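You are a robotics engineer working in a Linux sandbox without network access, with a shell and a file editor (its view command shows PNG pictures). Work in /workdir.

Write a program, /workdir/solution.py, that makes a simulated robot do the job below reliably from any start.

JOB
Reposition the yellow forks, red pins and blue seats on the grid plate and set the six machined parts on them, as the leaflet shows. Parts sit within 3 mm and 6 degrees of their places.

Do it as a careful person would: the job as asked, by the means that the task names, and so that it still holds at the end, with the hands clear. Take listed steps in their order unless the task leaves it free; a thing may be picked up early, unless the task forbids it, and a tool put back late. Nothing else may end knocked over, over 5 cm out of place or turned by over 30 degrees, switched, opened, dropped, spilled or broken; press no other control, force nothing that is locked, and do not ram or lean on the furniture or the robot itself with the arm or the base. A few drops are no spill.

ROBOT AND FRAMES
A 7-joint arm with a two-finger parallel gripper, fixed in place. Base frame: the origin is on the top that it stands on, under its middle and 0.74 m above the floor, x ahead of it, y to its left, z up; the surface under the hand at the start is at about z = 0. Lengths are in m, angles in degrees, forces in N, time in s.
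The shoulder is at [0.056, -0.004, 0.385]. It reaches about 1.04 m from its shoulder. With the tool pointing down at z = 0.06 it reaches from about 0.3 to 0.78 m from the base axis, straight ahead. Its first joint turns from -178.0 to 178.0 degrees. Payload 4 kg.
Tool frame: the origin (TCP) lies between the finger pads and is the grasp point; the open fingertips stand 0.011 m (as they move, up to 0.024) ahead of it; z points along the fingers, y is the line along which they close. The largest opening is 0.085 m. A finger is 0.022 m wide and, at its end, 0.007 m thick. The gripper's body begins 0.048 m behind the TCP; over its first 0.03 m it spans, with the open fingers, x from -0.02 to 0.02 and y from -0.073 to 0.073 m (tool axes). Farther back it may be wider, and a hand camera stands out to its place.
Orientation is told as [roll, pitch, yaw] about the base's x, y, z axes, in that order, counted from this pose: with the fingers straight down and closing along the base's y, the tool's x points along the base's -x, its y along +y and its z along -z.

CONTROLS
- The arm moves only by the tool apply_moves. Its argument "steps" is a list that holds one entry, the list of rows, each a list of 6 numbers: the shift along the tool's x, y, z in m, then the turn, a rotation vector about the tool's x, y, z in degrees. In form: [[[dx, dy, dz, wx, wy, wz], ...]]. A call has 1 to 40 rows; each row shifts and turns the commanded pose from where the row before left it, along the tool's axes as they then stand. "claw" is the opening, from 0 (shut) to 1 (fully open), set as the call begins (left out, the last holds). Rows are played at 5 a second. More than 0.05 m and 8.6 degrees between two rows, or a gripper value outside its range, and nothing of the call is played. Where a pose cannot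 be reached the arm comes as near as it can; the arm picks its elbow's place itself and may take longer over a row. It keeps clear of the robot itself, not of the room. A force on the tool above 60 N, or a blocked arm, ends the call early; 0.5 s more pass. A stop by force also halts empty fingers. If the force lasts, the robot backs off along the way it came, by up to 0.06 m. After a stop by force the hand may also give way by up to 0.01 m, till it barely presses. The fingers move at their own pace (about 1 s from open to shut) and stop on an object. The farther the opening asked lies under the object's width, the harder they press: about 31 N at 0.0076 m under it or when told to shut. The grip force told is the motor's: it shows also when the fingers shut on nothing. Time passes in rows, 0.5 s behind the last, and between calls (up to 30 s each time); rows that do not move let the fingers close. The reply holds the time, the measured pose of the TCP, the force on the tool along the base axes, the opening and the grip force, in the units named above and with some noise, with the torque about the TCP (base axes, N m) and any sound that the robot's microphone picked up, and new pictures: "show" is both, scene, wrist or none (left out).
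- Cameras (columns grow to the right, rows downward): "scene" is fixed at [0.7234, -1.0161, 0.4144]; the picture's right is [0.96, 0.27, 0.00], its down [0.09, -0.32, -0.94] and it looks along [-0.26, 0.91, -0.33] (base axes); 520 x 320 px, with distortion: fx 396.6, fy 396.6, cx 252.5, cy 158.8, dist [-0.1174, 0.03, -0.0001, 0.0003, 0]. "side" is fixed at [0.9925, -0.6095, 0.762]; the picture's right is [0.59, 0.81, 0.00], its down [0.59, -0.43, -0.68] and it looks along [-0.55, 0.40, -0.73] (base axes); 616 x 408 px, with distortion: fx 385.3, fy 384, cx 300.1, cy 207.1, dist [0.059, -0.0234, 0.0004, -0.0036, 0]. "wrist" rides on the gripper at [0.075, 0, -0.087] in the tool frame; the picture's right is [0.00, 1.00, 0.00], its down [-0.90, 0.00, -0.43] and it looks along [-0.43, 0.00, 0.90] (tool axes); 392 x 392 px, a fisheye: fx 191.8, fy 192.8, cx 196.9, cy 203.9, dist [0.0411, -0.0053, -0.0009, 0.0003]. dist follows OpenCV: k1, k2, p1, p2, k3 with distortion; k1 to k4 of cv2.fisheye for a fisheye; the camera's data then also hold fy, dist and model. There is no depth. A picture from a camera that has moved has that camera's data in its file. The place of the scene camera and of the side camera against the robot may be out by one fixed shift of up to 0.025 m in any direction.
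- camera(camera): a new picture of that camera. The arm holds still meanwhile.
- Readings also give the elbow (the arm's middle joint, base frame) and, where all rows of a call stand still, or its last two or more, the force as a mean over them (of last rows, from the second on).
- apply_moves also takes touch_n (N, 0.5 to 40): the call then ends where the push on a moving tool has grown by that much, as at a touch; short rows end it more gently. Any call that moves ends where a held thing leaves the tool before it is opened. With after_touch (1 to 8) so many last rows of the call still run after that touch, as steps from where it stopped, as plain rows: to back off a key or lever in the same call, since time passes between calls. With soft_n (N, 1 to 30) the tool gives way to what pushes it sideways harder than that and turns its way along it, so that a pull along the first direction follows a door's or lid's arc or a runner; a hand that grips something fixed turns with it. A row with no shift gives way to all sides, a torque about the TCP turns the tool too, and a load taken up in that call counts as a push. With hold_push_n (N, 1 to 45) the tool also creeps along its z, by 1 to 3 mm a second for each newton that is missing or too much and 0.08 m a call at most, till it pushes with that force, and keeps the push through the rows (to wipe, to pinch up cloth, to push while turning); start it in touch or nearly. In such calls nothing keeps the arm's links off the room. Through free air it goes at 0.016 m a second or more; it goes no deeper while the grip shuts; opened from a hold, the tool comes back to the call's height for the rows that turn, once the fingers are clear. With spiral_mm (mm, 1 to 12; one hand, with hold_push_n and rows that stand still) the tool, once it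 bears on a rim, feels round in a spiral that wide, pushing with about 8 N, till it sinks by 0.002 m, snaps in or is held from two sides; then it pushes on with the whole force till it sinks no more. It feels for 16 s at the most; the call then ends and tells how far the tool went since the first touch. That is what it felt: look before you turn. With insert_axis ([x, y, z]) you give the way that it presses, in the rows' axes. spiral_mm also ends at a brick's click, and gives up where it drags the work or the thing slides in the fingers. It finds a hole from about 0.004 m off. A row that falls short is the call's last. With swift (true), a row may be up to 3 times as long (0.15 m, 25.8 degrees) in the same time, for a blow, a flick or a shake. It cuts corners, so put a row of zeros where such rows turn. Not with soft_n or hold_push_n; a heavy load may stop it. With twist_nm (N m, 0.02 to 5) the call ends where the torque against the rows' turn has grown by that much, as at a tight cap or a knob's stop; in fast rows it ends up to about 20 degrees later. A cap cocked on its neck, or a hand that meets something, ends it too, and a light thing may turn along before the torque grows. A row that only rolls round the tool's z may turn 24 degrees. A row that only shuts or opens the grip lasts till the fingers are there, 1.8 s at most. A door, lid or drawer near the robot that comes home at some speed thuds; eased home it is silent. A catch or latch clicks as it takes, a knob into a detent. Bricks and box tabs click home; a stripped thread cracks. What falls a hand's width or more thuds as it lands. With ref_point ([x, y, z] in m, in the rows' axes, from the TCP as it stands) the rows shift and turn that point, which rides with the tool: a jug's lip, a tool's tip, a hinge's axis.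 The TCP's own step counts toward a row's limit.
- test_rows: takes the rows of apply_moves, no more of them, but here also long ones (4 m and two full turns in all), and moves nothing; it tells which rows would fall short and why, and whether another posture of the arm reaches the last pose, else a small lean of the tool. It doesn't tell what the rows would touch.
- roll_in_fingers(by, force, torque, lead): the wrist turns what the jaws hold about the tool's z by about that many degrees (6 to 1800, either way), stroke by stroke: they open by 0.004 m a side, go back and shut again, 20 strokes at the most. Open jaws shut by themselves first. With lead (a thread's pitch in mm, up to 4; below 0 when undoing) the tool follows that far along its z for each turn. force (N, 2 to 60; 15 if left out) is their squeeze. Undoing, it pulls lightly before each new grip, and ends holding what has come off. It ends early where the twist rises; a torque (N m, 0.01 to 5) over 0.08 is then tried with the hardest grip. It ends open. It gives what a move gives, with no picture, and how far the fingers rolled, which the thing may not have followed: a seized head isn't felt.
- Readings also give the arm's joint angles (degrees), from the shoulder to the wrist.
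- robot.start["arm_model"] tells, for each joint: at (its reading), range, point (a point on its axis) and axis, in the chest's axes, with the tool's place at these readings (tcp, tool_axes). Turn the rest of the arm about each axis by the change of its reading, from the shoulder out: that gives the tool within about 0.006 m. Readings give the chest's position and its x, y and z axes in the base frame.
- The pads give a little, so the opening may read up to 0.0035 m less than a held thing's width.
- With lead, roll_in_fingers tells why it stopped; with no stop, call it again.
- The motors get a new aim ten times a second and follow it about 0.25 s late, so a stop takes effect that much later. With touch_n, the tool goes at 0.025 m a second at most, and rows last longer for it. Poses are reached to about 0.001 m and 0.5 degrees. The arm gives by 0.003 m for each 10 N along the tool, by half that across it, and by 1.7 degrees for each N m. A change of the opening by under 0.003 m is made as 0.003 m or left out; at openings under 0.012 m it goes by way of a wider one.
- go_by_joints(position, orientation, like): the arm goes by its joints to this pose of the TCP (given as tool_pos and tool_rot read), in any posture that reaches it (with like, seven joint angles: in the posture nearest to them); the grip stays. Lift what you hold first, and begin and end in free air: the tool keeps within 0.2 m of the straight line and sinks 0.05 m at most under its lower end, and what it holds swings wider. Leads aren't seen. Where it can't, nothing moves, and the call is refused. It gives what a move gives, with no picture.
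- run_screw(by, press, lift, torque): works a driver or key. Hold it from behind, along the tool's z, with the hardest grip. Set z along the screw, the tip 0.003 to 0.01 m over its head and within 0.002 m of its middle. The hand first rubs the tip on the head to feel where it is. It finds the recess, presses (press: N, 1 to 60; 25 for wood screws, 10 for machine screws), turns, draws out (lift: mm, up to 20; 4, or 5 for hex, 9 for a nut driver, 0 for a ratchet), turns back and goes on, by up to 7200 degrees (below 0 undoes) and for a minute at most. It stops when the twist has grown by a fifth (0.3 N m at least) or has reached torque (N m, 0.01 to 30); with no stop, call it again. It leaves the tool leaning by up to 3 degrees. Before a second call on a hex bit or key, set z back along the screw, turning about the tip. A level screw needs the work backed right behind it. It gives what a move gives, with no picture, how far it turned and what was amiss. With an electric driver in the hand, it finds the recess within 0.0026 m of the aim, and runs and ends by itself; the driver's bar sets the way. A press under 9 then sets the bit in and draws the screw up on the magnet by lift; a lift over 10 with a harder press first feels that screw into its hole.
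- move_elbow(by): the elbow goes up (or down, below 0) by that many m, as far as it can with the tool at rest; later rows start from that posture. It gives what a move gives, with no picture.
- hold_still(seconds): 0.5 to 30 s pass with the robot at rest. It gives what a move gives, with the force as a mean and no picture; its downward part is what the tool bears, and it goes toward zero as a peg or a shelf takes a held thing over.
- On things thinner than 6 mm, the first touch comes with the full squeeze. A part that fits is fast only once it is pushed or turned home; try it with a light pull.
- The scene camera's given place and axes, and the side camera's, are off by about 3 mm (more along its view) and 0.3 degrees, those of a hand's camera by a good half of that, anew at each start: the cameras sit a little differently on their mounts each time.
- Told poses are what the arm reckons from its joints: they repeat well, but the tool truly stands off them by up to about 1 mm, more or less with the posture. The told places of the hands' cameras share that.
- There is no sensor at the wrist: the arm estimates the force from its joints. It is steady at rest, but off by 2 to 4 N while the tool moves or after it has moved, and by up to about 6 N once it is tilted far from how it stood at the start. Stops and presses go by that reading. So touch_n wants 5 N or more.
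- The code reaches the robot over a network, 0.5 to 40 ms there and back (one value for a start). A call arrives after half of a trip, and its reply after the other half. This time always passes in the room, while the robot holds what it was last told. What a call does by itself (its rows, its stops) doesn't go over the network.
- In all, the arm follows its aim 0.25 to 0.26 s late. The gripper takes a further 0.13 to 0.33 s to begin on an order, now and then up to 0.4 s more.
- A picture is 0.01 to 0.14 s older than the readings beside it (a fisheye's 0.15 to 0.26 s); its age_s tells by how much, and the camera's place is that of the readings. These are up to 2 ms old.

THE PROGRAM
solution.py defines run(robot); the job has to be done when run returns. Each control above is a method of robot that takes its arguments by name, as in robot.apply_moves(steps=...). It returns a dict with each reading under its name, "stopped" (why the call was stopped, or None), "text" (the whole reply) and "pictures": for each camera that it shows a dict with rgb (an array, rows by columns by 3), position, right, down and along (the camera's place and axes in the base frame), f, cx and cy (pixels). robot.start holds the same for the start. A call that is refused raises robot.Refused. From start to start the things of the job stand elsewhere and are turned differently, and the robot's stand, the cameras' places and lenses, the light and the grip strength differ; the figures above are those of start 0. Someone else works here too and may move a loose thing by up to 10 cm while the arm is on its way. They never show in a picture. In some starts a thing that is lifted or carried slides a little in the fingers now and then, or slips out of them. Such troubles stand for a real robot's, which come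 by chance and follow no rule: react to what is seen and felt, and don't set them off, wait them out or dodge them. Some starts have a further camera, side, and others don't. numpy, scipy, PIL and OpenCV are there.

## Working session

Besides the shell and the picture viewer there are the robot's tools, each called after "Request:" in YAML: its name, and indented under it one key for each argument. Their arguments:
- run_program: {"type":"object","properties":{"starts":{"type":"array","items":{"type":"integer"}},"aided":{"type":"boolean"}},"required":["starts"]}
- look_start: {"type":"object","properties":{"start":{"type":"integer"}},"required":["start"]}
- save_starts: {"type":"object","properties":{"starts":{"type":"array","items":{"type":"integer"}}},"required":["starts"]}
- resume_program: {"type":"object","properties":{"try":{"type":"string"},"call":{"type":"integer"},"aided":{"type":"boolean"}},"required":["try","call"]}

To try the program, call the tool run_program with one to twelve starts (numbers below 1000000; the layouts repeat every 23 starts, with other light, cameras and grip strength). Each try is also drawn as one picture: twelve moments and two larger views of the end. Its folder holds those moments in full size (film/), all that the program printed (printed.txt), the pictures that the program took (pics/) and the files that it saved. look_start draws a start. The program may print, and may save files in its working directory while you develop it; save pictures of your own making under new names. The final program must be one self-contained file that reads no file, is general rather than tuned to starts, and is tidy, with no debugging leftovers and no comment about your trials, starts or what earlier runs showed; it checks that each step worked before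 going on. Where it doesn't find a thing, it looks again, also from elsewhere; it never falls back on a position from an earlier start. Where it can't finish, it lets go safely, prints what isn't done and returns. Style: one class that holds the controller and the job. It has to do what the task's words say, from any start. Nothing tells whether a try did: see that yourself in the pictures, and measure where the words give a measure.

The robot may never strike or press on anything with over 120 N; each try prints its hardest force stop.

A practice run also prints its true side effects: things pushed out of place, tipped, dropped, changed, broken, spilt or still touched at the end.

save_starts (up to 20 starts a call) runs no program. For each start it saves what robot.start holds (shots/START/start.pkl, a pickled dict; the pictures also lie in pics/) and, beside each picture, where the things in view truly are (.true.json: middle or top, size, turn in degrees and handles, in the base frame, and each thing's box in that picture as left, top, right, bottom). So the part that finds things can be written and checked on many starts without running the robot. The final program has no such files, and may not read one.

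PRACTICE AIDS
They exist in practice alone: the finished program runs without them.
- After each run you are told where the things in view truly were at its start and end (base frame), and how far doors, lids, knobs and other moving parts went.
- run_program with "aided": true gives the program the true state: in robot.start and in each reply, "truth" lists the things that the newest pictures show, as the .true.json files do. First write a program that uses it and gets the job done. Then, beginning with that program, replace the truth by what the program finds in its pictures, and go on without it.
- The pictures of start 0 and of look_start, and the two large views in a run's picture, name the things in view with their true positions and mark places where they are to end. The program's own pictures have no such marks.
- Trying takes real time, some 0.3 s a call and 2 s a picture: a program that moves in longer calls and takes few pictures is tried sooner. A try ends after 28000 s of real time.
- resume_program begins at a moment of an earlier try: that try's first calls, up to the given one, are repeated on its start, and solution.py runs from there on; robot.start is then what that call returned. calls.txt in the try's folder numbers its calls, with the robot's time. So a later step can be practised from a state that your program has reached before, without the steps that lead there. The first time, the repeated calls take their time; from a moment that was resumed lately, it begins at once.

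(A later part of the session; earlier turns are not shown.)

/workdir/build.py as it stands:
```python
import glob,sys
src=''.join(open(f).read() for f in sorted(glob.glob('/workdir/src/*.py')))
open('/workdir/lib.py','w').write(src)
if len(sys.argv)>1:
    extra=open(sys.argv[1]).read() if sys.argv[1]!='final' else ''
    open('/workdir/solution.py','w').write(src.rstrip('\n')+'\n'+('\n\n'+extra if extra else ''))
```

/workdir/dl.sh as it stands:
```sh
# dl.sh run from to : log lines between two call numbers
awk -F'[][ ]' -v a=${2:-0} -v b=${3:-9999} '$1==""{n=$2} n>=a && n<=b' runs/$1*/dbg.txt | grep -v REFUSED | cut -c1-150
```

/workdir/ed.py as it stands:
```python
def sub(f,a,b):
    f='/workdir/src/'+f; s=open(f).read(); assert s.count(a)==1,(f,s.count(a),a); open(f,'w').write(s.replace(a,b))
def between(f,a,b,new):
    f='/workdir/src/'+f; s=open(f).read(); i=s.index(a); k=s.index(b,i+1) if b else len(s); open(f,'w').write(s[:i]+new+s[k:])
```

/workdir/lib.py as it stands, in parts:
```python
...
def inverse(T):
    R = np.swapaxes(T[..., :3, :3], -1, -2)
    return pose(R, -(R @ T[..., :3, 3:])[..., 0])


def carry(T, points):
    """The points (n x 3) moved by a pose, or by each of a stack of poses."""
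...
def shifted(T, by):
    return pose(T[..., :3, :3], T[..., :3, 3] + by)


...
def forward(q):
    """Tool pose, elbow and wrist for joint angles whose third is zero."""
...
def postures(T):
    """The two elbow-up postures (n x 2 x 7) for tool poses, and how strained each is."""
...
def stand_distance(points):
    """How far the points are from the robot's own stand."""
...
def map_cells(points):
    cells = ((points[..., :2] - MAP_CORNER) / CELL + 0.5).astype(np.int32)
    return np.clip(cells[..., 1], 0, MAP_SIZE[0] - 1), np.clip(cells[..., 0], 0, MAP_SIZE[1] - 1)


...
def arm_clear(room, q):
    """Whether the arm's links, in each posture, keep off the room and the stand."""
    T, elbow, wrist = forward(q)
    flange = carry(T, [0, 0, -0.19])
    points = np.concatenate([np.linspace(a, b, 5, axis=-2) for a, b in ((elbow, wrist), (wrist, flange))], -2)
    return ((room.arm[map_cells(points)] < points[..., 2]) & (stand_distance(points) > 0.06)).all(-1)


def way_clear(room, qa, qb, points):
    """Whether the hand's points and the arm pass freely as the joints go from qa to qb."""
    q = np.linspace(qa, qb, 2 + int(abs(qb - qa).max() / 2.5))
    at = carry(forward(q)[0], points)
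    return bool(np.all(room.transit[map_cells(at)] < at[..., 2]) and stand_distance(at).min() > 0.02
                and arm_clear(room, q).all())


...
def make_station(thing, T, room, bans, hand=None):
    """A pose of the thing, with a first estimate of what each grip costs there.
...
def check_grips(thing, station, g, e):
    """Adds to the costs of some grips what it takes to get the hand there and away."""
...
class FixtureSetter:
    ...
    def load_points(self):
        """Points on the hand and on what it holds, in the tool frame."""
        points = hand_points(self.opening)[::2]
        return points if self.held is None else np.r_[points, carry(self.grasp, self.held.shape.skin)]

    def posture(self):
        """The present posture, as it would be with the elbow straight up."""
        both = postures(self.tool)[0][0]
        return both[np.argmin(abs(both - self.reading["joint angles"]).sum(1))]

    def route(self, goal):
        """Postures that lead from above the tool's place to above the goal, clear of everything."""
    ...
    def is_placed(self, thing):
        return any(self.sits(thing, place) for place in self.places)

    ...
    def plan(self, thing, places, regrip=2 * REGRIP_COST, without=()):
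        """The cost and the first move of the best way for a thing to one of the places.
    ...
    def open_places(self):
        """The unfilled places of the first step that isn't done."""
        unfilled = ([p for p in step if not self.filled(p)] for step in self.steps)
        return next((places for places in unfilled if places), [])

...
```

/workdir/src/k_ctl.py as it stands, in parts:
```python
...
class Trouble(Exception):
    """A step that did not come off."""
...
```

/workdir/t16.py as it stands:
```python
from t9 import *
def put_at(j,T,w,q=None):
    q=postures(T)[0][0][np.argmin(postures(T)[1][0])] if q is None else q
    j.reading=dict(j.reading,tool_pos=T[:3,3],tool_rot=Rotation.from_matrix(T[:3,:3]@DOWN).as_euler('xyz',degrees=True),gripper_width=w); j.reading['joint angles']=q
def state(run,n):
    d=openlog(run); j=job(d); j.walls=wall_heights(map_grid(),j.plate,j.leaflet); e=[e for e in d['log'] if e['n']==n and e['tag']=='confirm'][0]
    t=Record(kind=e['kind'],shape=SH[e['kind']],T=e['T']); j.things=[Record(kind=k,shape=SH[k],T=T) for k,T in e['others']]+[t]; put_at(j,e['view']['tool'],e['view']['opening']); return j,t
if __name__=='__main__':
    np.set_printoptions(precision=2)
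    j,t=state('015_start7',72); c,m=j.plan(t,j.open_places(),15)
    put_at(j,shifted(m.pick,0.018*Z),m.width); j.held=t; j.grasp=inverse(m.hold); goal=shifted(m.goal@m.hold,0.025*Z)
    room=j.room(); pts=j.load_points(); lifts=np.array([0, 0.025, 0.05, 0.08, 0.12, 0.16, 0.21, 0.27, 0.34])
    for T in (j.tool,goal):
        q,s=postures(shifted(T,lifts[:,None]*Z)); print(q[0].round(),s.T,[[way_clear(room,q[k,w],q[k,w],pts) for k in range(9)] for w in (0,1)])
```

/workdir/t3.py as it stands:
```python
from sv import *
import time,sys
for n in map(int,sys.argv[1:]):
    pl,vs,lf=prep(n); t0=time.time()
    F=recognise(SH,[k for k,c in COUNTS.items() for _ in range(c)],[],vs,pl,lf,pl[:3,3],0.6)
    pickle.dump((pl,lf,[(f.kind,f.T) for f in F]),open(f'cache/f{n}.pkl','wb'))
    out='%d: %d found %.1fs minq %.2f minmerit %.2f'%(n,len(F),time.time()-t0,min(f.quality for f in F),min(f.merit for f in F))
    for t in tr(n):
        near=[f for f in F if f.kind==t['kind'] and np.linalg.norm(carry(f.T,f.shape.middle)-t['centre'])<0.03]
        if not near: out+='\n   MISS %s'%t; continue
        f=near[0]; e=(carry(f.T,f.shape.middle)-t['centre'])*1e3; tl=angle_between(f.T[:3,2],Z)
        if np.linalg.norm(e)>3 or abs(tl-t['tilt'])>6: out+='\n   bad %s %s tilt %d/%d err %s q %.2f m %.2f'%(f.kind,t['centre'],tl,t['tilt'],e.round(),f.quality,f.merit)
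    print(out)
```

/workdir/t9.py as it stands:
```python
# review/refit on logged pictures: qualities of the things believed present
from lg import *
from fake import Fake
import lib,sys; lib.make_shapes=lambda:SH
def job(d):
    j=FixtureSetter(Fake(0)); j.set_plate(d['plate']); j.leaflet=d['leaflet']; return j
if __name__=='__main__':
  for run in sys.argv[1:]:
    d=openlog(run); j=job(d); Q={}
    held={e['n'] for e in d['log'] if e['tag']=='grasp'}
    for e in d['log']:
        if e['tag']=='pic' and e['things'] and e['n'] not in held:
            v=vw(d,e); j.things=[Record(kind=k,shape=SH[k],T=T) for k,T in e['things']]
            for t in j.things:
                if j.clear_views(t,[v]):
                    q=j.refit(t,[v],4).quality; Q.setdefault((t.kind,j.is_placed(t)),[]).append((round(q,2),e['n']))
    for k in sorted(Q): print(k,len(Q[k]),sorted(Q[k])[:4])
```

```bash
cd /workdir && cat src/c_cam.py src/d_plate.py src/f_find.py; cat sv.py lg.py fake.py
```

```text
# ---------------------------------------------------------------- pictures

def make_view(picture, mount=np.eye(4), tool=None, opening=0.0):
    """A picture with its camera's pose (mount corrects the told one) and the hand that it rides on."""
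    u, _, vt = np.linalg.svd(np.stack([picture[k] for k in ("right", "down", "along")], 1))
    told = pose(u @ vt, picture["position"])
    return Record(rgb=np.asarray(picture["rgb"])[..., :3], told=told, T=told @ mount, tool=tool, opening=opening,
                  plate=None, f=np.array([picture["f"], picture.get("fy", picture["f"])]),
                  c=np.array([picture["cx"], picture["cy"]]),
                  dist=np.array(picture.get("dist", np.zeros(5)), float),
                  fisheye=picture.get("model") == "fisheye")


def project(view, points):
    x = (np.asarray(points) - view.T[:3, 3]) @ view.T[:3, :3]
    k = view.dist
    if view.fisheye:
        r = np.hypot(x[..., 0], x[..., 1]) + 1e-12
        a = np.arctan2(r, x[..., 2])
        s = np.minimum(a * a, 3.0)
        gain = a * (1 + s * (k[0] + s * (k[1] + s * (k[2] + s * k[3])))) / r
    else:
        depth = np.maximum(x[..., 2], 1e-3)
        s = np.minimum((x[..., 0] ** 2 + x[..., 1] ** 2) / depth ** 2, 1.5)
        gain = (1 + s * (k[0] + s * k[1])) / depth
    return x[..., :2] * gain[..., None] * view.f + view.c


def rays(view, pixels):
    """Unit directions, in the base frame, in which the pixels look."""
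    d = (np.asarray(pixels, float) - view.c) / view.f
    seen = np.linalg.norm(d, axis=-1) + 1e-12
    k, a = view.dist, seen
    for _ in range(6):
        s = a * a
        a = seen / (1 + s * (k[0] + s * (k[1] + (s * (k[2] + s * k[3]) if view.fisheye else 0))))
    a = a if view.fisheye else np.arctan(a)
    local = np.concatenate([d * (np.sin(a) / seen)[..., None], np.cos(a)[..., None]], -1)
    return local @ view.T[:3, :3].T


def on_level(view, pixels, z):
    """Where the pixels' rays meet the level z (far off if they never do)."""
    d = rays(view, pixels)
    return view.T[:3, 3] + d * ((z - view.T[2, 3]) / np.minimum(d[..., 2], -1e-3))[..., None]


def sample(image, pixels, border=0.0):
    """The image's values at the pixels (any shape x 2), interpolated."""
    flat = np.clip(np.asarray(pixels, np.float32).reshape(-1, 2), -9, 4000)
    count = len(flat)
    flat = np.concatenate([flat, np.zeros((1024 - count % 1024, 2), np.float32)]).reshape(-1, 1024, 2)
    values = cv2.remap(image, flat, None, cv2.INTER_LINEAR, borderValue=(border,) * 4)
    return values.reshape(-1, *image.shape[2:])[:count].reshape(np.shape(pixels)[:-1] + image.shape[2:])


def level_grid(xs, ys, z):
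    gx, gy = np.meshgrid(xs, ys)
    return np.stack([gx, gy, np.full_like(gx, z)], -1)


# ---------------------------------------------------------------- the plate

PITCH, PLATE_TOP = 60 * MM, 20 * MM
PLATE_HALF = np.array([220, 125]) * MM
PLATE_BOX = np.r_[-PLATE_HALF, -PLATE_TOP], np.r_[PLATE_HALF, -1.5 * MM]
HOLE_NAMES = [column + row for column in "ABCDEFG" for row in "1234"]
HOLES = np.array([[(i - 3) * PITCH, (j - 1.5) * PITCH, 0] for i in range(7) for j in range(4)])
RED_CORNER = np.array([-213, -118, 0]) * MM


def dark_spots(view):
    """Places at the plate's height that look like its holes."""
    step = 2 * MM
    eye = view.T[:3, 3]
    grid = level_grid(np.arange(0.05, 1.1, step), np.arange(-0.85, 0.85, step), PLATE_TOP)
    flat = sample(view.rgb.astype(np.float32), project(view, grid))
    grey = np.log(flat.mean(2) + 8)
    ring = cv2.getStructuringElement(cv2.MORPH_ELLIPSE, (15, 15))
    depth = cv2.GaussianBlur(cv2.morphologyEx(grey, cv2.MORPH_BLACKHAT, ring), (0, 0), 2.5)
    peak = (depth == cv2.dilate(depth, ring)) & (depth > 0.2)
    peak &= unit(eye - grid)[..., 2] > 0.25
    order = np.argsort(-depth[peak])[:200]
    return grid[peak][order, :2]


def find_plate(view):
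    """The plate's pose (x from column A to G, y from row 1 to 4), or None."""
    spots = dark_spots(view) @ [1, 1j]
    apart = spots[None] - spots[:, None]
    best, cells = 0, None
    for i, j in zip(*np.nonzero(np.triu(abs(abs(apart) - PITCH) < 5 * MM))):
        origin, step = spots[i], apart[i, j]
        for reach in (1.5, 3.5, 6.5):
            at = (spots - origin) / step
            near = (abs(at - np.round(at)) < 0.1) & (abs(at) < reach)
            if near.sum() < 4:
                break
            design = np.stack([np.ones(near.sum()), np.round(at[near])], 1)
            origin, step = np.linalg.lstsq(design, spots[near], rcond=None)[0]
        if near.sum() > best and abs(abs(step) - PITCH) < 5 * MM:
            best, cells, lattice = near.sum(), np.round(at[near]), (origin, step)
    if best < 14:
        return None
    windows = []
    for way in (1, 1j):
        c = cells / way
        for a, b in itertools.product(range(-6, 1), range(-3, 1)):
            inside = (c.real > a - 0.5) & (c.real < a + 6.5) & (c.imag > b - 0.5) & (c.imag < b + 3.5)
            windows.append((inside.sum(), lattice[0] + lattice[1] * way * complex(a + 3, b + 1.5), lattice[1] * way))
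    windows.sort(key=lambda w: -w[0])
    if windows[0][0] < max(14, windows[1][0] + 2):
        return None
    _, middle, along = windows[0]
    plates = [pose(turn(Z, np.angle(along, deg=True) + flip), [middle.real, middle.imag, PLATE_TOP])
              for flip in (0, 180)]
    patch = RED_CORNER + level_grid(*[np.linspace(-4 * MM, 4 * MM, 5)] * 2, 0).reshape(-1, 3)
    colours = [sample(view.rgb.astype(np.float32), project(view, carry(T, patch))) for T in plates]
    red = [np.mean(c[:, 0] > 1.35 * np.maximum(c[:, 1], c[:, 2]) + 5) for c in colours]
    if abs(red[0] - red[1]) < 0.25:
        return None
    return plates[int(np.argmax(red))]


def measure_holes(view, plate, reach=6 * MM):
    """Numbers and pixels of the empty holes that the view shows clearly."""
    step, half = 0.5 * MM, 23
    slack = round(reach / step)
    radius = np.hypot(*np.mgrid[-half:half + 1, -half:half + 1]) * step
    template = (soft(radius, 5.7 * MM, MM) + soft(radius, 9 * MM, MM)).astype(np.float32)
    side = np.arange(-half - slack, half + slack + 1) * step
    patch = level_grid(side, side, 0) @ plate[:3, :3].T
    grey = view.rgb.mean(2, dtype=np.float32)
    holes = carry(plate, HOLES)
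    steep = unit(view.T[:3, 3] - holes)[:, 2] > 0.3
    numbers, pixels = [], []
    for k in np.nonzero(steep & in_sight(view, holes))[0]:
        fit = cv2.matchTemplate(sample(grey, project(view, holes[k] + patch)), template, cv2.TM_CCOEFF_NORMED)
        _, top, _, (x, y) = cv2.minMaxLoc(fit)
        if top > 0.85 and 0 < min(x, y) and max(x, y) < 2 * slack:
            lines = (fit[y, x - 1:x + 2], fit[y - 1:y + 2, x])
            fine = [0.5 * (a - c) / min(a + c - 2 * b, -1e-9) for a, b, c in lines]
            numbers.append(k)
            pixels.append(project(view, carry(plate, HOLES[k] + np.r_[np.add([x, y], fine) - slack, 0] * step)))
    return np.array(numbers, int), np.reshape(pixels, (-1, 2))


def calibrate(views, plate):
    """The plate's pose and the hand camera's true mount, from the holes in several views."""
    seen = [(view, *measure_holes(view, plate, 10 * MM)) for view in views]
    seen = [s for s in seen if len(s[1]) >= 6]
    doubt = np.r_[[20, 20, 0.3, 20], [1.5] * 3, [3] * 3, np.tile([0.5] * 3 + [0.7] * 3, len(seen))] * MM

    def place(x):
        return plate @ small_pose(np.r_[x[:3], 0, 0, x[3]])

    def misfit(x):
        errors = [x / doubt * 0.15]
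        for k, (view, numbers, pixels) in enumerate(seen):
            moved = Record(**{**vars(view), "T": view.told @ small_pose(x[4:10]) @ small_pose(x[10 + 6 * k:])})
            errors.append((project(moved, carry(place(x), HOLES[numbers])) - pixels).ravel())
        return np.concatenate(errors)

    x = least_squares(misfit, np.zeros(len(doubt)), x_scale=doubt, loss="soft_l1", f_scale=0.4).x
    return place(x), small_pose(x[4:10])


def plate_as_seen(view, plate):
    """The plate's pose according to this view, which shares the arm's small errors."""
    numbers, pixels = measure_holes(view, plate, 4 * MM)
    if len(numbers) < 3:
        return plate
    pivot = pose(p=HOLES[numbers].mean(0))
    doubt = np.array([1.5, 1.5, 1.2, 1.5, 1.5, 2]) * MM

    def place(x):
        return plate @ pivot @ small_pose(x) @ inverse(pivot)

    def misfit(x):
        return np.r_[x / doubt * 0.2, (project(view, carry(place(x), HOLES[numbers])) - pixels).ravel()]

    return place(least_squares(misfit, np.zeros(6), x_scale=doubt, loss="soft_l1", f_scale=0.3).x)


# ---------------------------------------------------------------- finding things

COUNTS = {"fork": 2, "shaft": 1, "seat": 3, "pin": 4, "brass bush": 1, "tie bar": 1, "nylon bush": 1,
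          "pillow block": 1, "steel bush": 1}
ROUND = ("pin", "seat", "brass bush", "steel bush", "nylon bush")
LYING = {"fork": [(0, 0), (8, 0), (-8, 0), (-56, 0), (-66, 0), (-90, 0), (56, 0), (66, 0), (113, 0), (0, 90), (0, -90)],
         "pin": [(0, 0), (90, 0)], "seat": [(0, 0), (90, 0), (180, 0)], "shaft": [(0, 0)],
         "pillow block": [(0, 0), (90, 0), (0, 90), (0, 125)], "tie bar": [(0, 0), (90, 0)],
         **{bush: [(0, 0), (84, 0), (180, 0)] for bush in ROUND[2:]}}
STABLE = {"fork": [(-90, 0), (113, 0)], "pin": [(90, 0)], "seat": [(90, 0)], "shaft": [(0, 0)], "tie bar": [(0, 0)],
          "pillow block": [(0, 0), (90, 0)], **dict.fromkeys(ROUND[2:], [(0, 0), (84, 0)])}
PEGGED, SHANK = ("fork", "pin", "seat"), 13 * MM
LEAFLET_WIDTH, LEAFLET_HEIGHT, LEAFLET_SLOPE = 0.42, 0.27, 2.0
BENCH = np.array([[-0.68, -0.41], [0.68, 0.40]])


def white_balance(views, plate):
    """The colour cast of the camera, from the grey plate."""
    points = carry(plate, HOLES[:23] + [PITCH / 2, 0, 0])
    colours = np.concatenate([sample(v.rgb.astype(np.float32), project(v, points))[in_sight(v, points)] for v in views])
    return np.exp(np.median(np.log(colours + 4) - np.log(colours + 4).mean(1, keepdims=True), 0))


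def find_leaflet(views, plate):
    """The pose of the middle of the leaflet's foot: the line where the bench stops showing."""
    along = np.arange(-0.4, 0.4, 4 * MM)
    behind = np.arange(0.135, 0.32, MM)
    best, foot = -1, None
    for angle in np.arange(-9, 9.1, 0.75):
        frame = plate @ pose(turn(Z, angle), -PLATE_TOP * Z)
        grid = carry(frame, level_grid(along, behind, 0))
        bench = np.max([sample(v.maps["bench"] * v.usable, project(v, grid)) for v in views], 0)
        step = (bench[:-8] + bench[2:-6] - bench[6:-2] - bench[8:]) / 2
        fit = cv2.blur(step, (round(LEAFLET_WIDTH / (4 * MM)), 1), borderType=cv2.BORDER_CONSTANT)
        _, top, _, (i, j) = cv2.minMaxLoc(fit)
        if top > best:
            best, foot = top, frame @ pose(p=[along[i], behind[j + 4], 0])
    return foot if best > 0.3 else None


def wall_heights(points, plate, leaflet):
    """How high the leaflet and the bench's back stand over the points."""
    local = carry(inverse(leaflet), points)
    lean = np.minimum(local[..., 1] * LEAFLET_SLOPE + 6 * MM, LEAFLET_HEIGHT)
    under = (abs(local[..., 0]) < LEAFLET_WIDTH / 2 + 8 * MM) & (local[..., 1] > -MM)
    return np.where(carry(inverse(plate), points)[..., 1] > BENCH[1, 1], 1.0, lean * under).astype(np.float32)


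def weigh(view, plate, leaflet):
    """Adds to the view, for each colour, what each pixel says for a thing being there and how much it counts."""
    view.plate, pixels = plate, np.mgrid[:view.rgb.shape[1], :view.rgb.shape[0]].T
    ground = on_level(view, pixels, 0)
    low, top = (carry(inverse(plate), p)[..., :2] for p in (ground, on_level(view, pixels, PLATE_TOP)))
    over = [np.all(abs(p) < PLATE_HALF + 4 * MM, -1) for p in (low, top)]
    face = np.all(abs(top) < PLATE_HALF - 24 * MM, -1)
    hole = np.linalg.norm((top + HOLES[0, :2] + PITCH / 2) % PITCH - PITCH / 2, axis=-1) < 11 * MM
    bench = np.all((low > BENCH[0]) & (low < BENCH[1]), -1) & (wall_heights(ground, plate, leaflet) == 0)
    bench &= ~over[0] & ~over[1] & (stand_distance(ground) > 0.01)
    grey = view.image.mean(2)
    bare = face & ~hole & (view.usable * view.maps["metal"] > 0.5)
    filled = np.clip(np.where(bare, grey, local_mean(grey, bare, 10)), 0, 255).astype(np.uint8)
    usual = np.where(face, cv2.medianBlur(filled, 51), local_mean(grey, view.maps["bench"], 25))
    level = view.level = np.log((grey + 6) / (usual + 6))
    odd = np.where(face, soft(abs(level), 0.15, 0.15), 1) * view.maps["metal"]
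    counts = view.usable * (bench + 0.6 * (face & ~hole))
    corner = np.linalg.norm(top - RED_CORNER[:2], axis=-1) < 22 * MM
    says = {"red": (view.maps["red"], view.usable * ~corner), "blue": (view.maps["blue"], view.usable),
            "yellow": (view.maps["yellow"], view.usable), "brass": (view.maps["brass"], view.usable),
            "black": (odd * (1 - soft(level, -0.35, 0.3)), counts), "metal": (odd * soft(level, -0.6, 0.3), counts)}
    view.evidence = {colour: np.dstack([share * weight, weight]).astype(np.float32) for colour, (share, weight) in says.items()}


def colour_share(views, colour, points):
    """How much the views agree that the points have the colour."""
    total = np.zeros(points.shape[:-1] + (2,), np.float32) + [0.04, 0.2]
    for view in views:
        near = 0.1 / np.sum((points - view.T[:3, 3]) ** 2, -1, keepdims=True)
        total += sample(view.evidence[colour], project(view, points)) * np.minimum(near, 3)
    return total[..., 0] / total[..., 1]


def colour_spots(views, colour, middle, reach):
    """Places within reach of a point where something of the colour seems to be."""
    xs, ys = (np.arange(m - reach, m + reach, 5 * MM) for m in middle[:2])
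    share = np.max([colour_share(views, colour, level_grid(xs, ys, z)) for z in (0.012, 0.025, 0.038, 0.055)], 0)
    share = cv2.GaussianBlur(share, (0, 0), 1.2)
    peak = (share == cv2.dilate(share, np.ones((9, 9), np.uint8))) & (share > 0.3)
    return level_grid(xs, ys, 0)[peak][np.argsort(-share[peak])[:14]]


def resting(kind, shape):
    """Every way in which the thing may lie at the origin, with points in it and round it."""
    ways = []
    for roll, pitch in LYING[kind]:
        R = turn(Y, pitch) @ turn(X, roll)
        at = shape.skin @ R.T
        T = pose(R, -np.r_[(R @ shape.middle)[:2], at[:, 2].min()])
        at, inner = carry(T, shape.skin), carry(T, shape.inner)
        if shape.colour == "metal":
            inner = np.array([[*p[:2], at[np.hypot(*(at - p)[:, :2].T) < 6 * MM, 2].max() - MM] for p in inner])
        ring = np.c_[arc(0, 0, 1, 0, 360, 25)[:-1], np.zeros(24)]
        outer = at[np.argmax(at @ ring.T, 0)] + ring * 6 * MM
        yaws = [0] if kind in ROUND and roll % 180 == 0 else np.arange(0, 360 if kind in ("fork", *ROUND) else 180, 15)
        spins = pose(turn(Z, np.array(yaws)))
        usual = roll == pitch == 0 or kind == "fork" and pitch == 0 or kind in ("pin", "seat") and roll == 90
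        ways.append(Record(T=spins @ T, inner=carry(spins, inner), outer=carry(spins, outer),
                           upright=roll == pitch == 0, odd=0 if usual else 0.12))
    return ways


def guesses(kind, shape, views, spot, plate):
    """The likeliest poses of the thing near a spot, going by colour alone."""
    cell, size = 3 * MM, np.ptp(shape.skin, axis=0).max()
    slack = int(max(size * 0.3, 12 * MM) / cell)
    half = slack + int((size * 0.7 + 8 * MM) / cell)
    side = np.arange(-half, half + 1) * cell
    volume = np.stack([colour_share(views, shape.colour, level_grid(side, side, z * cell) + spot)
                       for z in range(int((size + PLATE_TOP) / cell) + 3)])
    strides = np.array([1, len(side), len(side) ** 2])
    shifts = level_grid(*[np.arange(-slack, slack + 1)] * 2, 0).reshape(-1, 3)
    local = abs(carry(inverse(plate), spot + shifts * cell)[:, :2]) - PLATE_HALF
    on_plate = local.max(1) < 0
    found = []
    for way in shape.ways:
        for level in (0, PLATE_TOP, PLATE_TOP - SHANK)[:2 + (way.upright and kind in PEGGED)]:
            places = shifts[on_plate if level else local.max(1) > -0.02 * (kind == "fork")]
            if len(places):
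                starts = (places + [half, half, 0]).astype(int) @ strides
                inner, outer = (volume.ravel()[starts[:, None, None] + np.round((p + level * Z) / cell).astype(int) @ strides]
                                .mean(2) for p in (way.inner, way.outer))
                score = inner - 0.6 * outer - way.odd
                i, j = np.unravel_index(np.argmax(score), score.shape)
                found.append((score[i, j], shifted(way.T[j], spot + places[i] * cell + level * Z)))
    return sorted(found, key=lambda f: -f[0])


def best_views(views, point, count=3):
    """The views that show a point best."""
    seeing = [v for v in views if sample(v.usable, project(v, point[None]))[0] > 0.5]
    return sorted(seeing, key=lambda v: np.linalg.norm(v.T[:3, 3] - point) ** 2 / (v.T[2, 3] - point[2]))[:count]


def overlap(shape, T, other):
    """Whether a thing at the pose T would be inside another."""
    return depth_in(other.shape, carry(inverse(other.T) @ T, shape.skin)).max() > 3 * MM or \
        np.linalg.norm(carry(T, shape.middle) - carry(other.T, other.shape.middle)) < 15 * MM


def turned_round(shape, T):
    """The pose of a lying pin or seat with its ends the other way round."""
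    middle = carry(T, shape.inner.mean(0) * Z)
    return pose(p=middle) @ pose(turn(Z, 180)) @ pose(p=-middle) @ T


def seen_on(shape, T, points, views, value):
    """The mean, over the views, of value(view) at those of the thing's points that show."""
    points = carry(T, points)
    values = np.concatenate([sample(value(v).astype(np.float32), project(v, points))
                             [in_sight(v, points) & ~hidden(shape, T, points, v.T[:3, 3])] for v in views])
    return values.sum() / (len(values) + 5)


def looks_right(kind, shape, T, views):
    """What the details say for a pose: bare steel ends, and a bush being white or mirroring."""
    if kind not in ("nylon bush", "steel bush"):
        return 0.5 * seen_on(shape, T, shape.bare, views, lambda v: v.maps["metal"] - v.maps[shape.colour])
    wall, ends = (np.concatenate([np.c_[disc(r), np.full(36, z)] for z in heights]) * MM
                  for r, heights in ((14, (10, 18)), (11, (0, 38.6))))
    white = (seen_on(shape, T, wall, views, lambda v: soft(v.maps["metal"] + v.level, 0.2, 0.8) - 0.5)
             + seen_on(shape, T, ends, views, lambda v: soft(v.level, 0.35, 0.3) - 0.5))
    return white * (0.4 if kind == "nylon bush" else -0.4)


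def settled(kind, shape, T):
    """The pose near T in which the thing rests squarely on the bench, on the plate or in a hole, or None."""
    lies = STABLE[kind] + [(0, 0)] if kind == "fork" else LYING[kind]
    ups = np.concatenate([symmetries(kind, 1)[:, :3, :3] @ (turn(Y, pitch) @ turn(X, roll))[2] for roll, pitch in lies])
    up = T[:3, :3] @ ups[np.argmax(ups @ T[2, :3])]
    middle = pose(p=carry(T, shape.middle))
    T = middle @ pose(turn(np.cross(up, Z), angle_between(up, Z))) @ inverse(middle) @ T
    levels = [0, PLATE_TOP]
    if kind in PEGGED and T[2, 2] > 0.9:
        levels = [PLATE_TOP - SHANK] + levels * (kind != "fork")
    gaps = np.array(levels) - carry(T, shape.edges[:, 0])[:, 2].min()
    gap = gaps[np.argmin(abs(gaps))]
    return shifted(T, gap * Z) if angle_between(up, Z) < 5 and abs(gap) < 3.5 * MM else None


def fitted(kind, shape, T, views, reach=4, others=()):
    """The thing as it lies near the pose T, with the merit of its edges and details."""
    tilt = 8 if kind == "fork" else 2
    T, quality = fit_pose(shape, T, views, (5, 5, 1, tilt, tilt, 10), reach=reach, others=others)
    square = settled(kind, shape, T)
    if square is not None:
        square, fit = fit_pose(shape, square, views, (3, 3, 0.02, 0.02, 0.02, 3), reach=2, others=others)
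        if fit > quality - 0.15:
            T, quality = square, max(fit, quality)
    return Record(kind=kind, shape=shape, T=T, quality=quality, merit=quality + looks_right(kind, shape, T, views))


def candidates(kind, shape, views, spot, plate, others=()):
    """What the thing's pose may be near a spot."""
    views = best_views(views, spot + 0.025 * Z, 4)
    options = guesses(kind, shape, views, spot, plate) if views else []
    found = []
    for score, T in options[:4 if kind == "fork" else 2]:
        if score > max(0.25, options[0][0] - 0.15):
            either_way = kind in ("pin", "seat") and abs(T[2, 2]) < 0.5
            for start in [T, turned_round(shape, T)][:1 + either_way]:
                found.append(fitted(kind, shape, start, views[:3], 4 if len(views) > 1 else 6, others))
                found[-1].colour = score
    return found


def recognise(shapes, wanted, known, views, plate, leaflet, middle, reach):
    """Finds the wanted things (a list of kinds) within reach of a point, apart from the known ones."""
    found = []
    for kinds in (("pin", "seat", "fork"), ("shaft",), ("brass bush",), ("tie bar", "pillow block"), ROUND[3:]):
        options = []
        for kind in set(kinds) & set(wanted):
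            for spot in colour_spots(views, shapes[kind].colour, middle, reach):
                taken = any(np.hypot(*(carry(t.T, t.shape.inner) - spot)[:, :2].T).min() < 12 * MM for t in known + found)
                if not taken and wall_heights(spot, plate, leaflet) < 0.02:
                    options += candidates(kind, shapes[kind], views, spot, plate)
        for option in sorted(options, key=lambda o: -o.merit - o.colour):
            needed = sum(t.kind == option.kind for t in found) < wanted.count(option.kind)
            if needed and option.quality > 0.3 and option.merit + option.colour > 0.8 \
                    and not any(overlap(option.shape, option.T, t) for t in known + found):
                found.append(option)
    return found


from ov import *
import glob,os
from truth import things as truth_things
def raw(n):
    pl,vs=pickle.load(open(glob.glob(f'runs/0[01][019]_start{n}/survey.pkl')[0],'rb'))
    return pl,[Record(**v) for v in vs]
def loadsv(n):
    f=f'cache/sv{n}.pkl'
    if not os.path.exists(f):
        pl,vs=raw(n)
        p=next((T for T in map(find_plate,vs) if T is not None),None)
        pl2,mount=calibrate(vs,pl if p is None else p)
        os.makedirs('cache',exist_ok=True); pickle.dump((pl2,mount,p is None),open(f,'wb'))
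    pl,mount,miss=pickle.load(open(f,'rb')); _,vs=raw(n)
    for v in vs: v.T=v.told@mount
    return pl,vs,mount
SH=make_shapes()
def prep(n):
    pl,vs,mount=loadsv(n); w=white_balance(vs,pl)
    for v in vs: classify(v,w)
    lf=find_leaflet(vs,pl)
    for v in vs: weigh(v,pl,lf)
    return pl,vs,lf
def tr(n): return [dict(t,kind=NAME.get(t['name'],t['name'])) for t in truth_things(n) if NAME.get(t['name'],t['name']) in COUNTS]
from sv import *
def openlog(run):
    d=pickle.load(open(glob.glob(f'runs/{run}*/log.pkl')[0],'rb')); return d
def vw(d,e):
    v=Record(**e['view']); classify(v,d['white']); weigh(v,d['plate'],d['leaflet']); return v
def show(run,ns,N=300,c=4,fit=True):
    d=openlog(run); ims=[]
    for e in d['log']:
        if e['n'] in ns and e['tag']!='pic':
            v=vw(d,e); T=e['T']; q=0
            if fit and e['tag']=='confirm':
                f=fitted(e['kind'],SH[e['kind']],T,[v],6,[(SH[k],t) for k,t in e['others'] if np.linalg.norm((t-T)[:3,3])<0.12]); T,q=f.T,f.quality
            if fit and e['tag']=='grasp': T,q=fit_pose(SH[e['kind']],T,[v],(4,0.5,4,1.2,6,1.2),v.tool[:3,:3],6)
            ims.append(overlay(SH[e['kind']],T,v,N,txt='%d %s %.2f'%(e['n'],e['tag'],q)))
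    sheet(ims,c)
if __name__=='__main__':
    import sys; show(sys.argv[1],list(map(int,sys.argv[2:])),400,3)
# kinematic stand-in for the robot: no physics, no new pictures
from lib import *
from truth import load
class Fake:
    class Refused(Exception): pass
    def __init__(s,n):
        s.start=load(n); s.r=dict(s.start); s.t=0; s.calls=[]
        s.T=pose(Rotation.from_euler('xyz',s.r['tool_rot'],degrees=True).as_matrix()@DOWN,s.r['tool_pos']); s.q=np.array(s.r['joint angles'])
        s.cam=inverse(s.T)@make_view(s.start['pictures']['wrist']).told
    def rep(s):
        s.r=dict(s.r); s.r.update({'tool_pos':s.T[:3,3].tolist(),'tool_rot':Rotation.from_matrix(s.T[:3,:3]@DOWN).as_euler('xyz',degrees=True).tolist(),'joint angles':s.q.tolist(),'time_s':s.t,'stopped':None}); return s.r
    def apply_moves(s,steps,claw=None,**k):
        assert 1<=len(steps[0])<=40
        for r in steps[0]:
            assert np.linalg.norm(r[:3])<=0.05 and np.linalg.norm(r[3:])<=8.6
            s.T=s.T@small_pose(np.r_[r[:3],np.radians(r[3:])]); q=postures(s.T)[0][0]; s.q=q[np.argmin(abs(q-s.q).sum(1))]; s.t+=0.2
        if claw is not None: s.r['gripper_width']=claw*0.085
        s.t+=0.5; s.calls.append('r%d'%len(steps[0])); return s.rep()
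    def go_by_joints(s,position,orientation,like):
        q=np.array(like); d=abs(q-s.q).max(); s.t+=1+d/22; s.q=q; s.T=forward(q)[0]; s.calls.append('J%d'%d); return s.rep()
    def camera(s,camera):
        p=dict(s.start['pictures']['wrist']); T=s.T@s.cam; p.update(position=T[:3,3],right=T[:3,0],down=T[:3,1],along=T[:3,2]); s.calls.append('|'); return {'pictures':{'wrist':p}}
if __name__=='__main__':
    import time
    for n in range(23):
        f=Fake(n); j=FixtureSetter(f); t=time.time()
        try: j.find_the_plate(); vs=j.survey()
        except Trouble as e: print(n,e); continue
        print(n,len(vs),round(f.t),'%.1f'%(time.time()-t),' '.join(f.calls))
```

```bash
cd /workdir && export OMP_NUM_THREADS=1 OPENBLAS_NUM_THREADS=1 && python3 build.py && (python3 t3.py $(seq 0 22) > t3.out 2>&1 &) ; cat > t17.py <<'E'
from t16 import *
np.set_printoptions(precision=2,suppress=True,linewidth=180)
j,t=state('015_start7',72); c,m=j.plan(t,j.open_places(),15)
print(t.kind,t.T[:3,3],m.goal[:3,3],getattr(m.place,'holes',None))
put_at(j,shifted(m.pick,0.018*Z),m.width); j.held=t; j.grasp=inverse(m.hold); goal=shifted(m.goal@m.hold,0.025*Z)
room=j.room(); pts=j.load_points(); lifts=np.array([0, 0.025, 0.05, 0.08, 0.12, 0.16, 0.21, 0.27, 0.34])
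E=[]
for T in (j.tool,goal):
    q,s=postures(shifted(T,lifts[:,None]*Z)); print(q[0].round(),s.T,[[way_clear(room,q[k,w],q[k,w],pts) for k in range(9)] for w in (0,1)]); E.append((q,s))
print('now',j.posture())
for la in (2,5,8):
  for w in (0,1):
    a=E[0][0][la,0]; b=E[1][0][la,w]
    q=np.linspace(a,b,30); at=carry(forward(q)[0],pts)
    print(la,w,a.round(),b.round(),'room',(room.transit[map_cells(at)]>at[...,2]).any(1).nonzero()[0],'stand',(stand_distance(at).min(1)<0.02).nonzero()[0],'arm',(~arm_clear(room,q)).nonzero()[0])
print(j.route(goal))
E
python3 t17.py 2>&1 | tail -30; sh dl.sh 015_start7 66 90
```

```text
pin [ 0.44 -0.26  0.01] [0.53 0.17 0.01] ['D2']
[[-53.  55.   0. 105. -45.  32. -40.]
 [-53.  55.   0. 105. 135. -32. 140.]] [[0.   0.   0.   0.   0.   0.   0.   0.   0.  ]
 [0.   0.   0.   0.   0.   0.   0.06 0.22 0.34]] [[False, True, True, True, True, True, True, True, True], [False, True, True, True, True, True, True, True, True]]
[[ 54.  77.   0. 122. 117.  75. 162.]
 [ 54.  77.   0. 122. -63. -75. -18.]] [[0.69 0.78 0.89  inf  inf  inf  inf 0.51 0.02]
 [0.   0.   0.   0.1  0.26 0.35 0.38 0.29 0.02]] [[False, True, True, True, True, True, True, True, True], [False, True, True, True, True, True, True, True, True]]
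now [-53.4   54.93   0.   104.62 -44.97  32.34 -40.17]
2 0 [-53.  48.   0. 105. -39.  37. -47.] [ 54.  69.   0. 126. 116.  73. 165.] room [7] stand [] arm []
2 1 [-53.  48.   0. 105. -39.  37. -47.] [ 54.  69.   0. 126. -64. -73. -15.] room [ 5  6  7  8  9 10 11 12 13 14 15 16 17 18 19 20 21 22 23 24 25 26] stand [] arm []
5 0 [-53.  36.   0. 103. -30.  49. -60.] [ 54.  49.   0. 132. 111.  68. 178.] room [] stand [] arm []
5 1 [-53.  36.   0. 103. -30.  49. -60.] [ 54.  49.   0. 132. -69. -68.  -2.] room [ 5  6  7  8  9 10 11 12] stand [] arm []
8 0 [-53.  22.   0.  87. -23.  76. -74.] [  54.   18.    0.  127.   94.   60. -143.] room [] stand [] arm []
8 1 [-53.  22.   0.  87. -23.  76. -74.] [ 54.  18.   0. 127. -86. -60.  37.] room [] stand [] arm []
Traceback (most recent call last):
  File "/workdir/t17.py", line 16, in <module>
    print(j.route(goal))
          ~~~~~~~^^^^^^
  File "/workdir/lib.py", line 1284, in route
    raise Trouble("no clear way for the arm")
lib.Trouble: no clear way for the arm
[66 t151] push True 2.3s [ 0.8 -0.1  0.1] F [-1.   2.1  6.9]
[70 t155] confirm pin q 0.53 moved 0.6 0.9 err [ 0.1 -0.7 -0.2] tilt 90/90 
[72 t160] confirm pin q 0.64 moved 0.6 1.1 err [ 0.1 -0.1 -0.2] tilt 90/90 
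[72 t160] PICK pin [ 437.1 -255.    11.8] tilt 22 w 24 open 33 legs 1 -> ['D2'] tilt 68
*** Trying again: no clear way for the arm.
[76 t166] RECOVER pin 0.0236
[82 t174] confirm pin q 0.65 moved 0.7 2.2 err [ 0.3  0.7 -0.2] tilt 90/90 
[84 t177] confirm pin q 0.63 moved 5.1 180.0 err [ 4.   4.2 -0.2] tilt 90/90 
[86 t185] confirm pin q 0.58 moved 5.9 176.2 err [ 0.4 -0.5 -0.2] tilt 90/90 
[88 t192] confirm pin q 0.63 moved 0.3 1.5 err [ 0.1 -0.4 -0.2] tilt 90/90 
[88 t192] PICK pin [ 440.1 -252.4   11.8] tilt 22 w 24 open 33 legs 1 -> ['D2'] tilt 68
*** Trying again: no clear way for the arm.
```

```bash
cd /workdir && export OMP_NUM_THREADS=1 OPENBLAS_NUM_THREADS=1 && python3 - <<'E'
from ed import *
between('k_ctl.py','        for _, a, b in pairs[:40]:','        raise Trouble("no clear way','''        for _, a, b in pairs:
            if way_clear(room, a, b, points):
                return [a, b]
        for (_, a, b), swing in itertools.product(pairs[::7], (0, -25, 25, -50, 50)):
            via = np.array([(a[0] + b[0]) / 2 + swing, 15, 0, 85, *(a[4:] + b[4:]) / 2])
            if way_clear(room, a, via, points) and way_clear(room, via, b, points):
                return [a, via, b]
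''')
E
python3 build.py; time python3 t17.py 2>&1 | tail -1; sh dl.sh 015_start9 150 215 | head -60; cat t3.out
```

```text
[array([-53.4 ,  25.97,   0.  ,  94.86, -24.65,  65.01, -69.36]), array([ 54.2 ,  49.44,   0.  , 132.24, -68.51, -68.11,  -1.7 ])]
[150 t288] STOP apply_moves stopped in row 1: the held thing left the tool; the commanded pose is now the measured one
*** Trying again: the arm did not get where it should.
[150 t288] RECOVER pin 0.0081
[156 t299] confirm pin q 0.88 moved 18.7 176.7 err [ 0.1  0.3 -0.9] tilt 0/0 
[158 t304] confirm pin q 0.80 moved 0.9 0.6 err [-0.8  0.1 -0.9] tilt 0/0 
[158 t304] PICK pin [ 87.2 499.1  -0.3] tilt 0 w 24 open 33 legs 1 -> ['B1'] tilt 0
[164 t315] grasp q 0.78/0.77 w 23.9 [-0.7  0.9 -0.2] [0.1 0.2 0. ] err [-1.1  0.  -0.4] tilt 0/0
[166 t318] push True 3.2s [ 0.5 -0.1  0.3] F [-2.1 -1.3  8.8]
[170 t321] confirm pin q 0.61 moved 0.8 0.4 err [-0.  -0.1 -0.6] tilt 0/0 PLACED
[170 t321] forget pin [460.6 140.1  11.8]
[170 t321] SEARCH ['pin']
[176 t331] searched; missing []
[176 t331] forget pin [460.8 138.8  11.9]
[176 t331] SEARCH ['pin']
[180 t341] searched; missing []
[180 t341] forget pin [461.  138.8  11.9]
[180 t341] SEARCH ['pin']
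[184 t351] searched; missing []
[184 t351] forget pin [460.4 138.9  11.9]
[184 t351] SEARCH ['pin']
[188 t361] searched; missing []
[188 t361] forget pin [460.9 138.5  11.9]
[188 t361] SEARCH ['pin']
[192 t371] searched; missing []
[192 t371] forget pin [460.6 138.8  11.9]
[192 t371] SEARCH ['pin']
[196 t382] searched; missing []
[196 t382] forget pin [460.4 138.7  11.9]
[196 t382] SEARCH ['pin']
[200 t392] searched; missing []
[200 t392] forget pin [461.  138.7  11.9]
[200 t392] SEARCH ['pin']
[204 t402] searched; missing []
[204 t402] forget pin [460.8 138.9  11.9]
[204 t402] SEARCH ['pin']
[208 t412] searched; missing []
[208 t412] forget pin [461.2 138.4  11.8]
[208 t412] SEARCH ['pin']
[212 t423] searched; missing []
[212 t423] forget pin [460.8 138.6  11.9]
[212 t423] SEARCH ['pin']
real	0m5.289s
user	0m4.493s
sys	0m0.702s
```

```bash
cd /workdir && export OMP_NUM_THREADS=1 OPENBLAS_NUM_THREADS=1 && sh dl.sh 015_start9 110 150 | head -40; cat > t18.py <<'E'
from t16 import *
import t7
np.set_printoptions(precision=3,suppress=True,linewidth=180)
j,t=state('015_start9',170)
for x in j.things: print(x.kind,carry(inverse(j.plate),carry(x.T,x.shape.middle)),(inverse(j.plate)@x.T)[:3,2],j.is_placed(x))
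print([p.holes for p in j.open_places()])
pin=[x for x in j.things if x.kind=='pin' and not j.is_placed(x)]
for p in pin:
    room=j.room([p]); st=make_station(p,p.T,room,[],j.tool)
    g,e=np.nonzero(np.isfinite(st.cost)); print(p.T[:3,3],len(g)); check_grips(p,st,g,e); print('ok',np.isfinite(st.cost).sum(), j.plan(p,j.open_places())[0])
E
python3 t18.py; cat t7.py | head -20; cat t3.out
```

```text
[111 t228] confirm pin q 0.02 moved 5.6 178.5 err [ 50.3 -26.7  -0.2] tilt 90/90 
[111 t228] forget pin [534.  137.1  11.9]
[111 t228] SEARCH ['pin']
[113 t231] searched; missing []
[115 t239] confirm pin q 0.78 moved 0.6 0.8 err [-0.8 -0.8 -0.9] tilt 0/0 
[115 t239] PICK pin [315.2 157.2  -0.3] tilt 7 w 24 open 33 legs 1 -> ['A1'] tilt 8
[123 t249] grasp q 0.70/0.76 w 23.9 [-0.3  0.2 -0.1] [-0.  -0.1  0. ] err [-0.8 -0.1 -0.8] tilt 0/1
[125 t253] push True 3.2s [-0.4 -0.   0.2] F [-2.  -1.3 11.4]
[129 t256] confirm pin q 0.77 moved 0.9 0.4 err [-0.  -0.2 -0.6] tilt 0/0 PLACED
[131 t262] confirm pin q 0.85 moved 0.7 0.9 err [-0.5 -0.8 -0.9] tilt 0/0 
[131 t262] PICK pin [310.5 238.2  -0.3] tilt 8 w 24 open 33 legs 1 -> ['C1'] tilt 8
[137 t270] grasp q 0.73/0.74 w 23.6 [0.7 0.4 0.3] [-0.  0.  0.] err [-0.2 -0.7  1.7] tilt 0/1
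[139 t273] push True 3.0s [ 1.2 -0.2  1.6] F [ 0.2 -0.8 10.9]
[143 t277] confirm pin q 0.81 moved 1.5 0.3 err [ 1.  -0.1 -0.6] tilt 0/0 PLACED
[145 t282] confirm pin q 0.78 moved 1.7 2.5 err [-1.1 -0.3 -0.9] tilt 0/0 
[145 t282] PICK pin [641.9 123.7  -0.3] tilt 0 w 24 open 33 legs 1 -> ['B1'] tilt 0
[150 t288] STOP apply_moves stopped in row 1: the held thing left the tool; the commanded pose is now the measured one
*** Trying again: the arm did not get where it should.
[150 t288] RECOVER pin 0.0081
seat [ 0.138  0.161 -0.001] [-0.098  0.995  0.   ] False
pin [-0.18 -0.09  0.01] [0. 0. 1.] True
pin [-0.06 -0.09  0.01] [0. 0. 1.] True
seat [-0.404  0.106 -0.002] [0. 0. 1.] False
seat [-0.022  0.144 -0.002] [-0.  0.  1.] False
fork [-0.176  0.06   0.025] [0. 0. 1.] True
shaft [-0.381 -0.029 -0.008] [-0.  0.  1.] False
brass bush [ 0.185 -0.24  -0.001] [-0.  0.  1.] False
tie bar [-0.023 -0.236 -0.013] [0. 0. 1.] False
pillow block [-0.301  0.098  0.002] [-0.  0.  1.] False
nylon bush [ 0.255 -0.081 -0.001] [-0.  0.  1.] False
steel bush [ 0.071 -0.21  -0.001] [ 0. -0.  1.] False
fork [-0.064  0.06   0.025] [0. 0. 1.] True
pin [-0.117 -0.138 -0.008] [0.953 0.302 0.   ] False
pin [-0.121 -0.09   0.01 ] [-0.006 -0.003  1.   ] True
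[['D2']]
[0.461 0.14  0.012] 10236
ok 0 inf
from t6 import *
def top(n,c,half=0.13,N=400):
    pl,vs,lf=prep(n); v=best_views(vs,np.r_[c,0.02],1)[0]
    g=level_grid(np.linspace(c[0]-half,c[0]+half,N),np.linspace(c[1]+half,c[1]-half,N),0.02)
    im=sample(v.rgb,project(v,g))[...,::-1].copy()
    for k,T in pickle.load(open(f'cache/f{n}.pkl','rb'))[2]:
        for p in on_level(v,project(v,carry(T,SH[k].edges[::5,0])),0.02): cv2.circle(im,(int((p[0]-c[0]+half)/2/half*N),int((c[1]+half-p[1])/2/half*N)),1,(255,0,255),-1)
    cv2.putText(im,str(n),(3,14),0,0.5,(0,0,255),1); return im
if __name__=='__main__':
    sheet([top(7,(0.36,0.16)),top(9,(0.95,0.1)),top(17,(0.54,0.11)),top(20,(0.70,0.12))],4)
```

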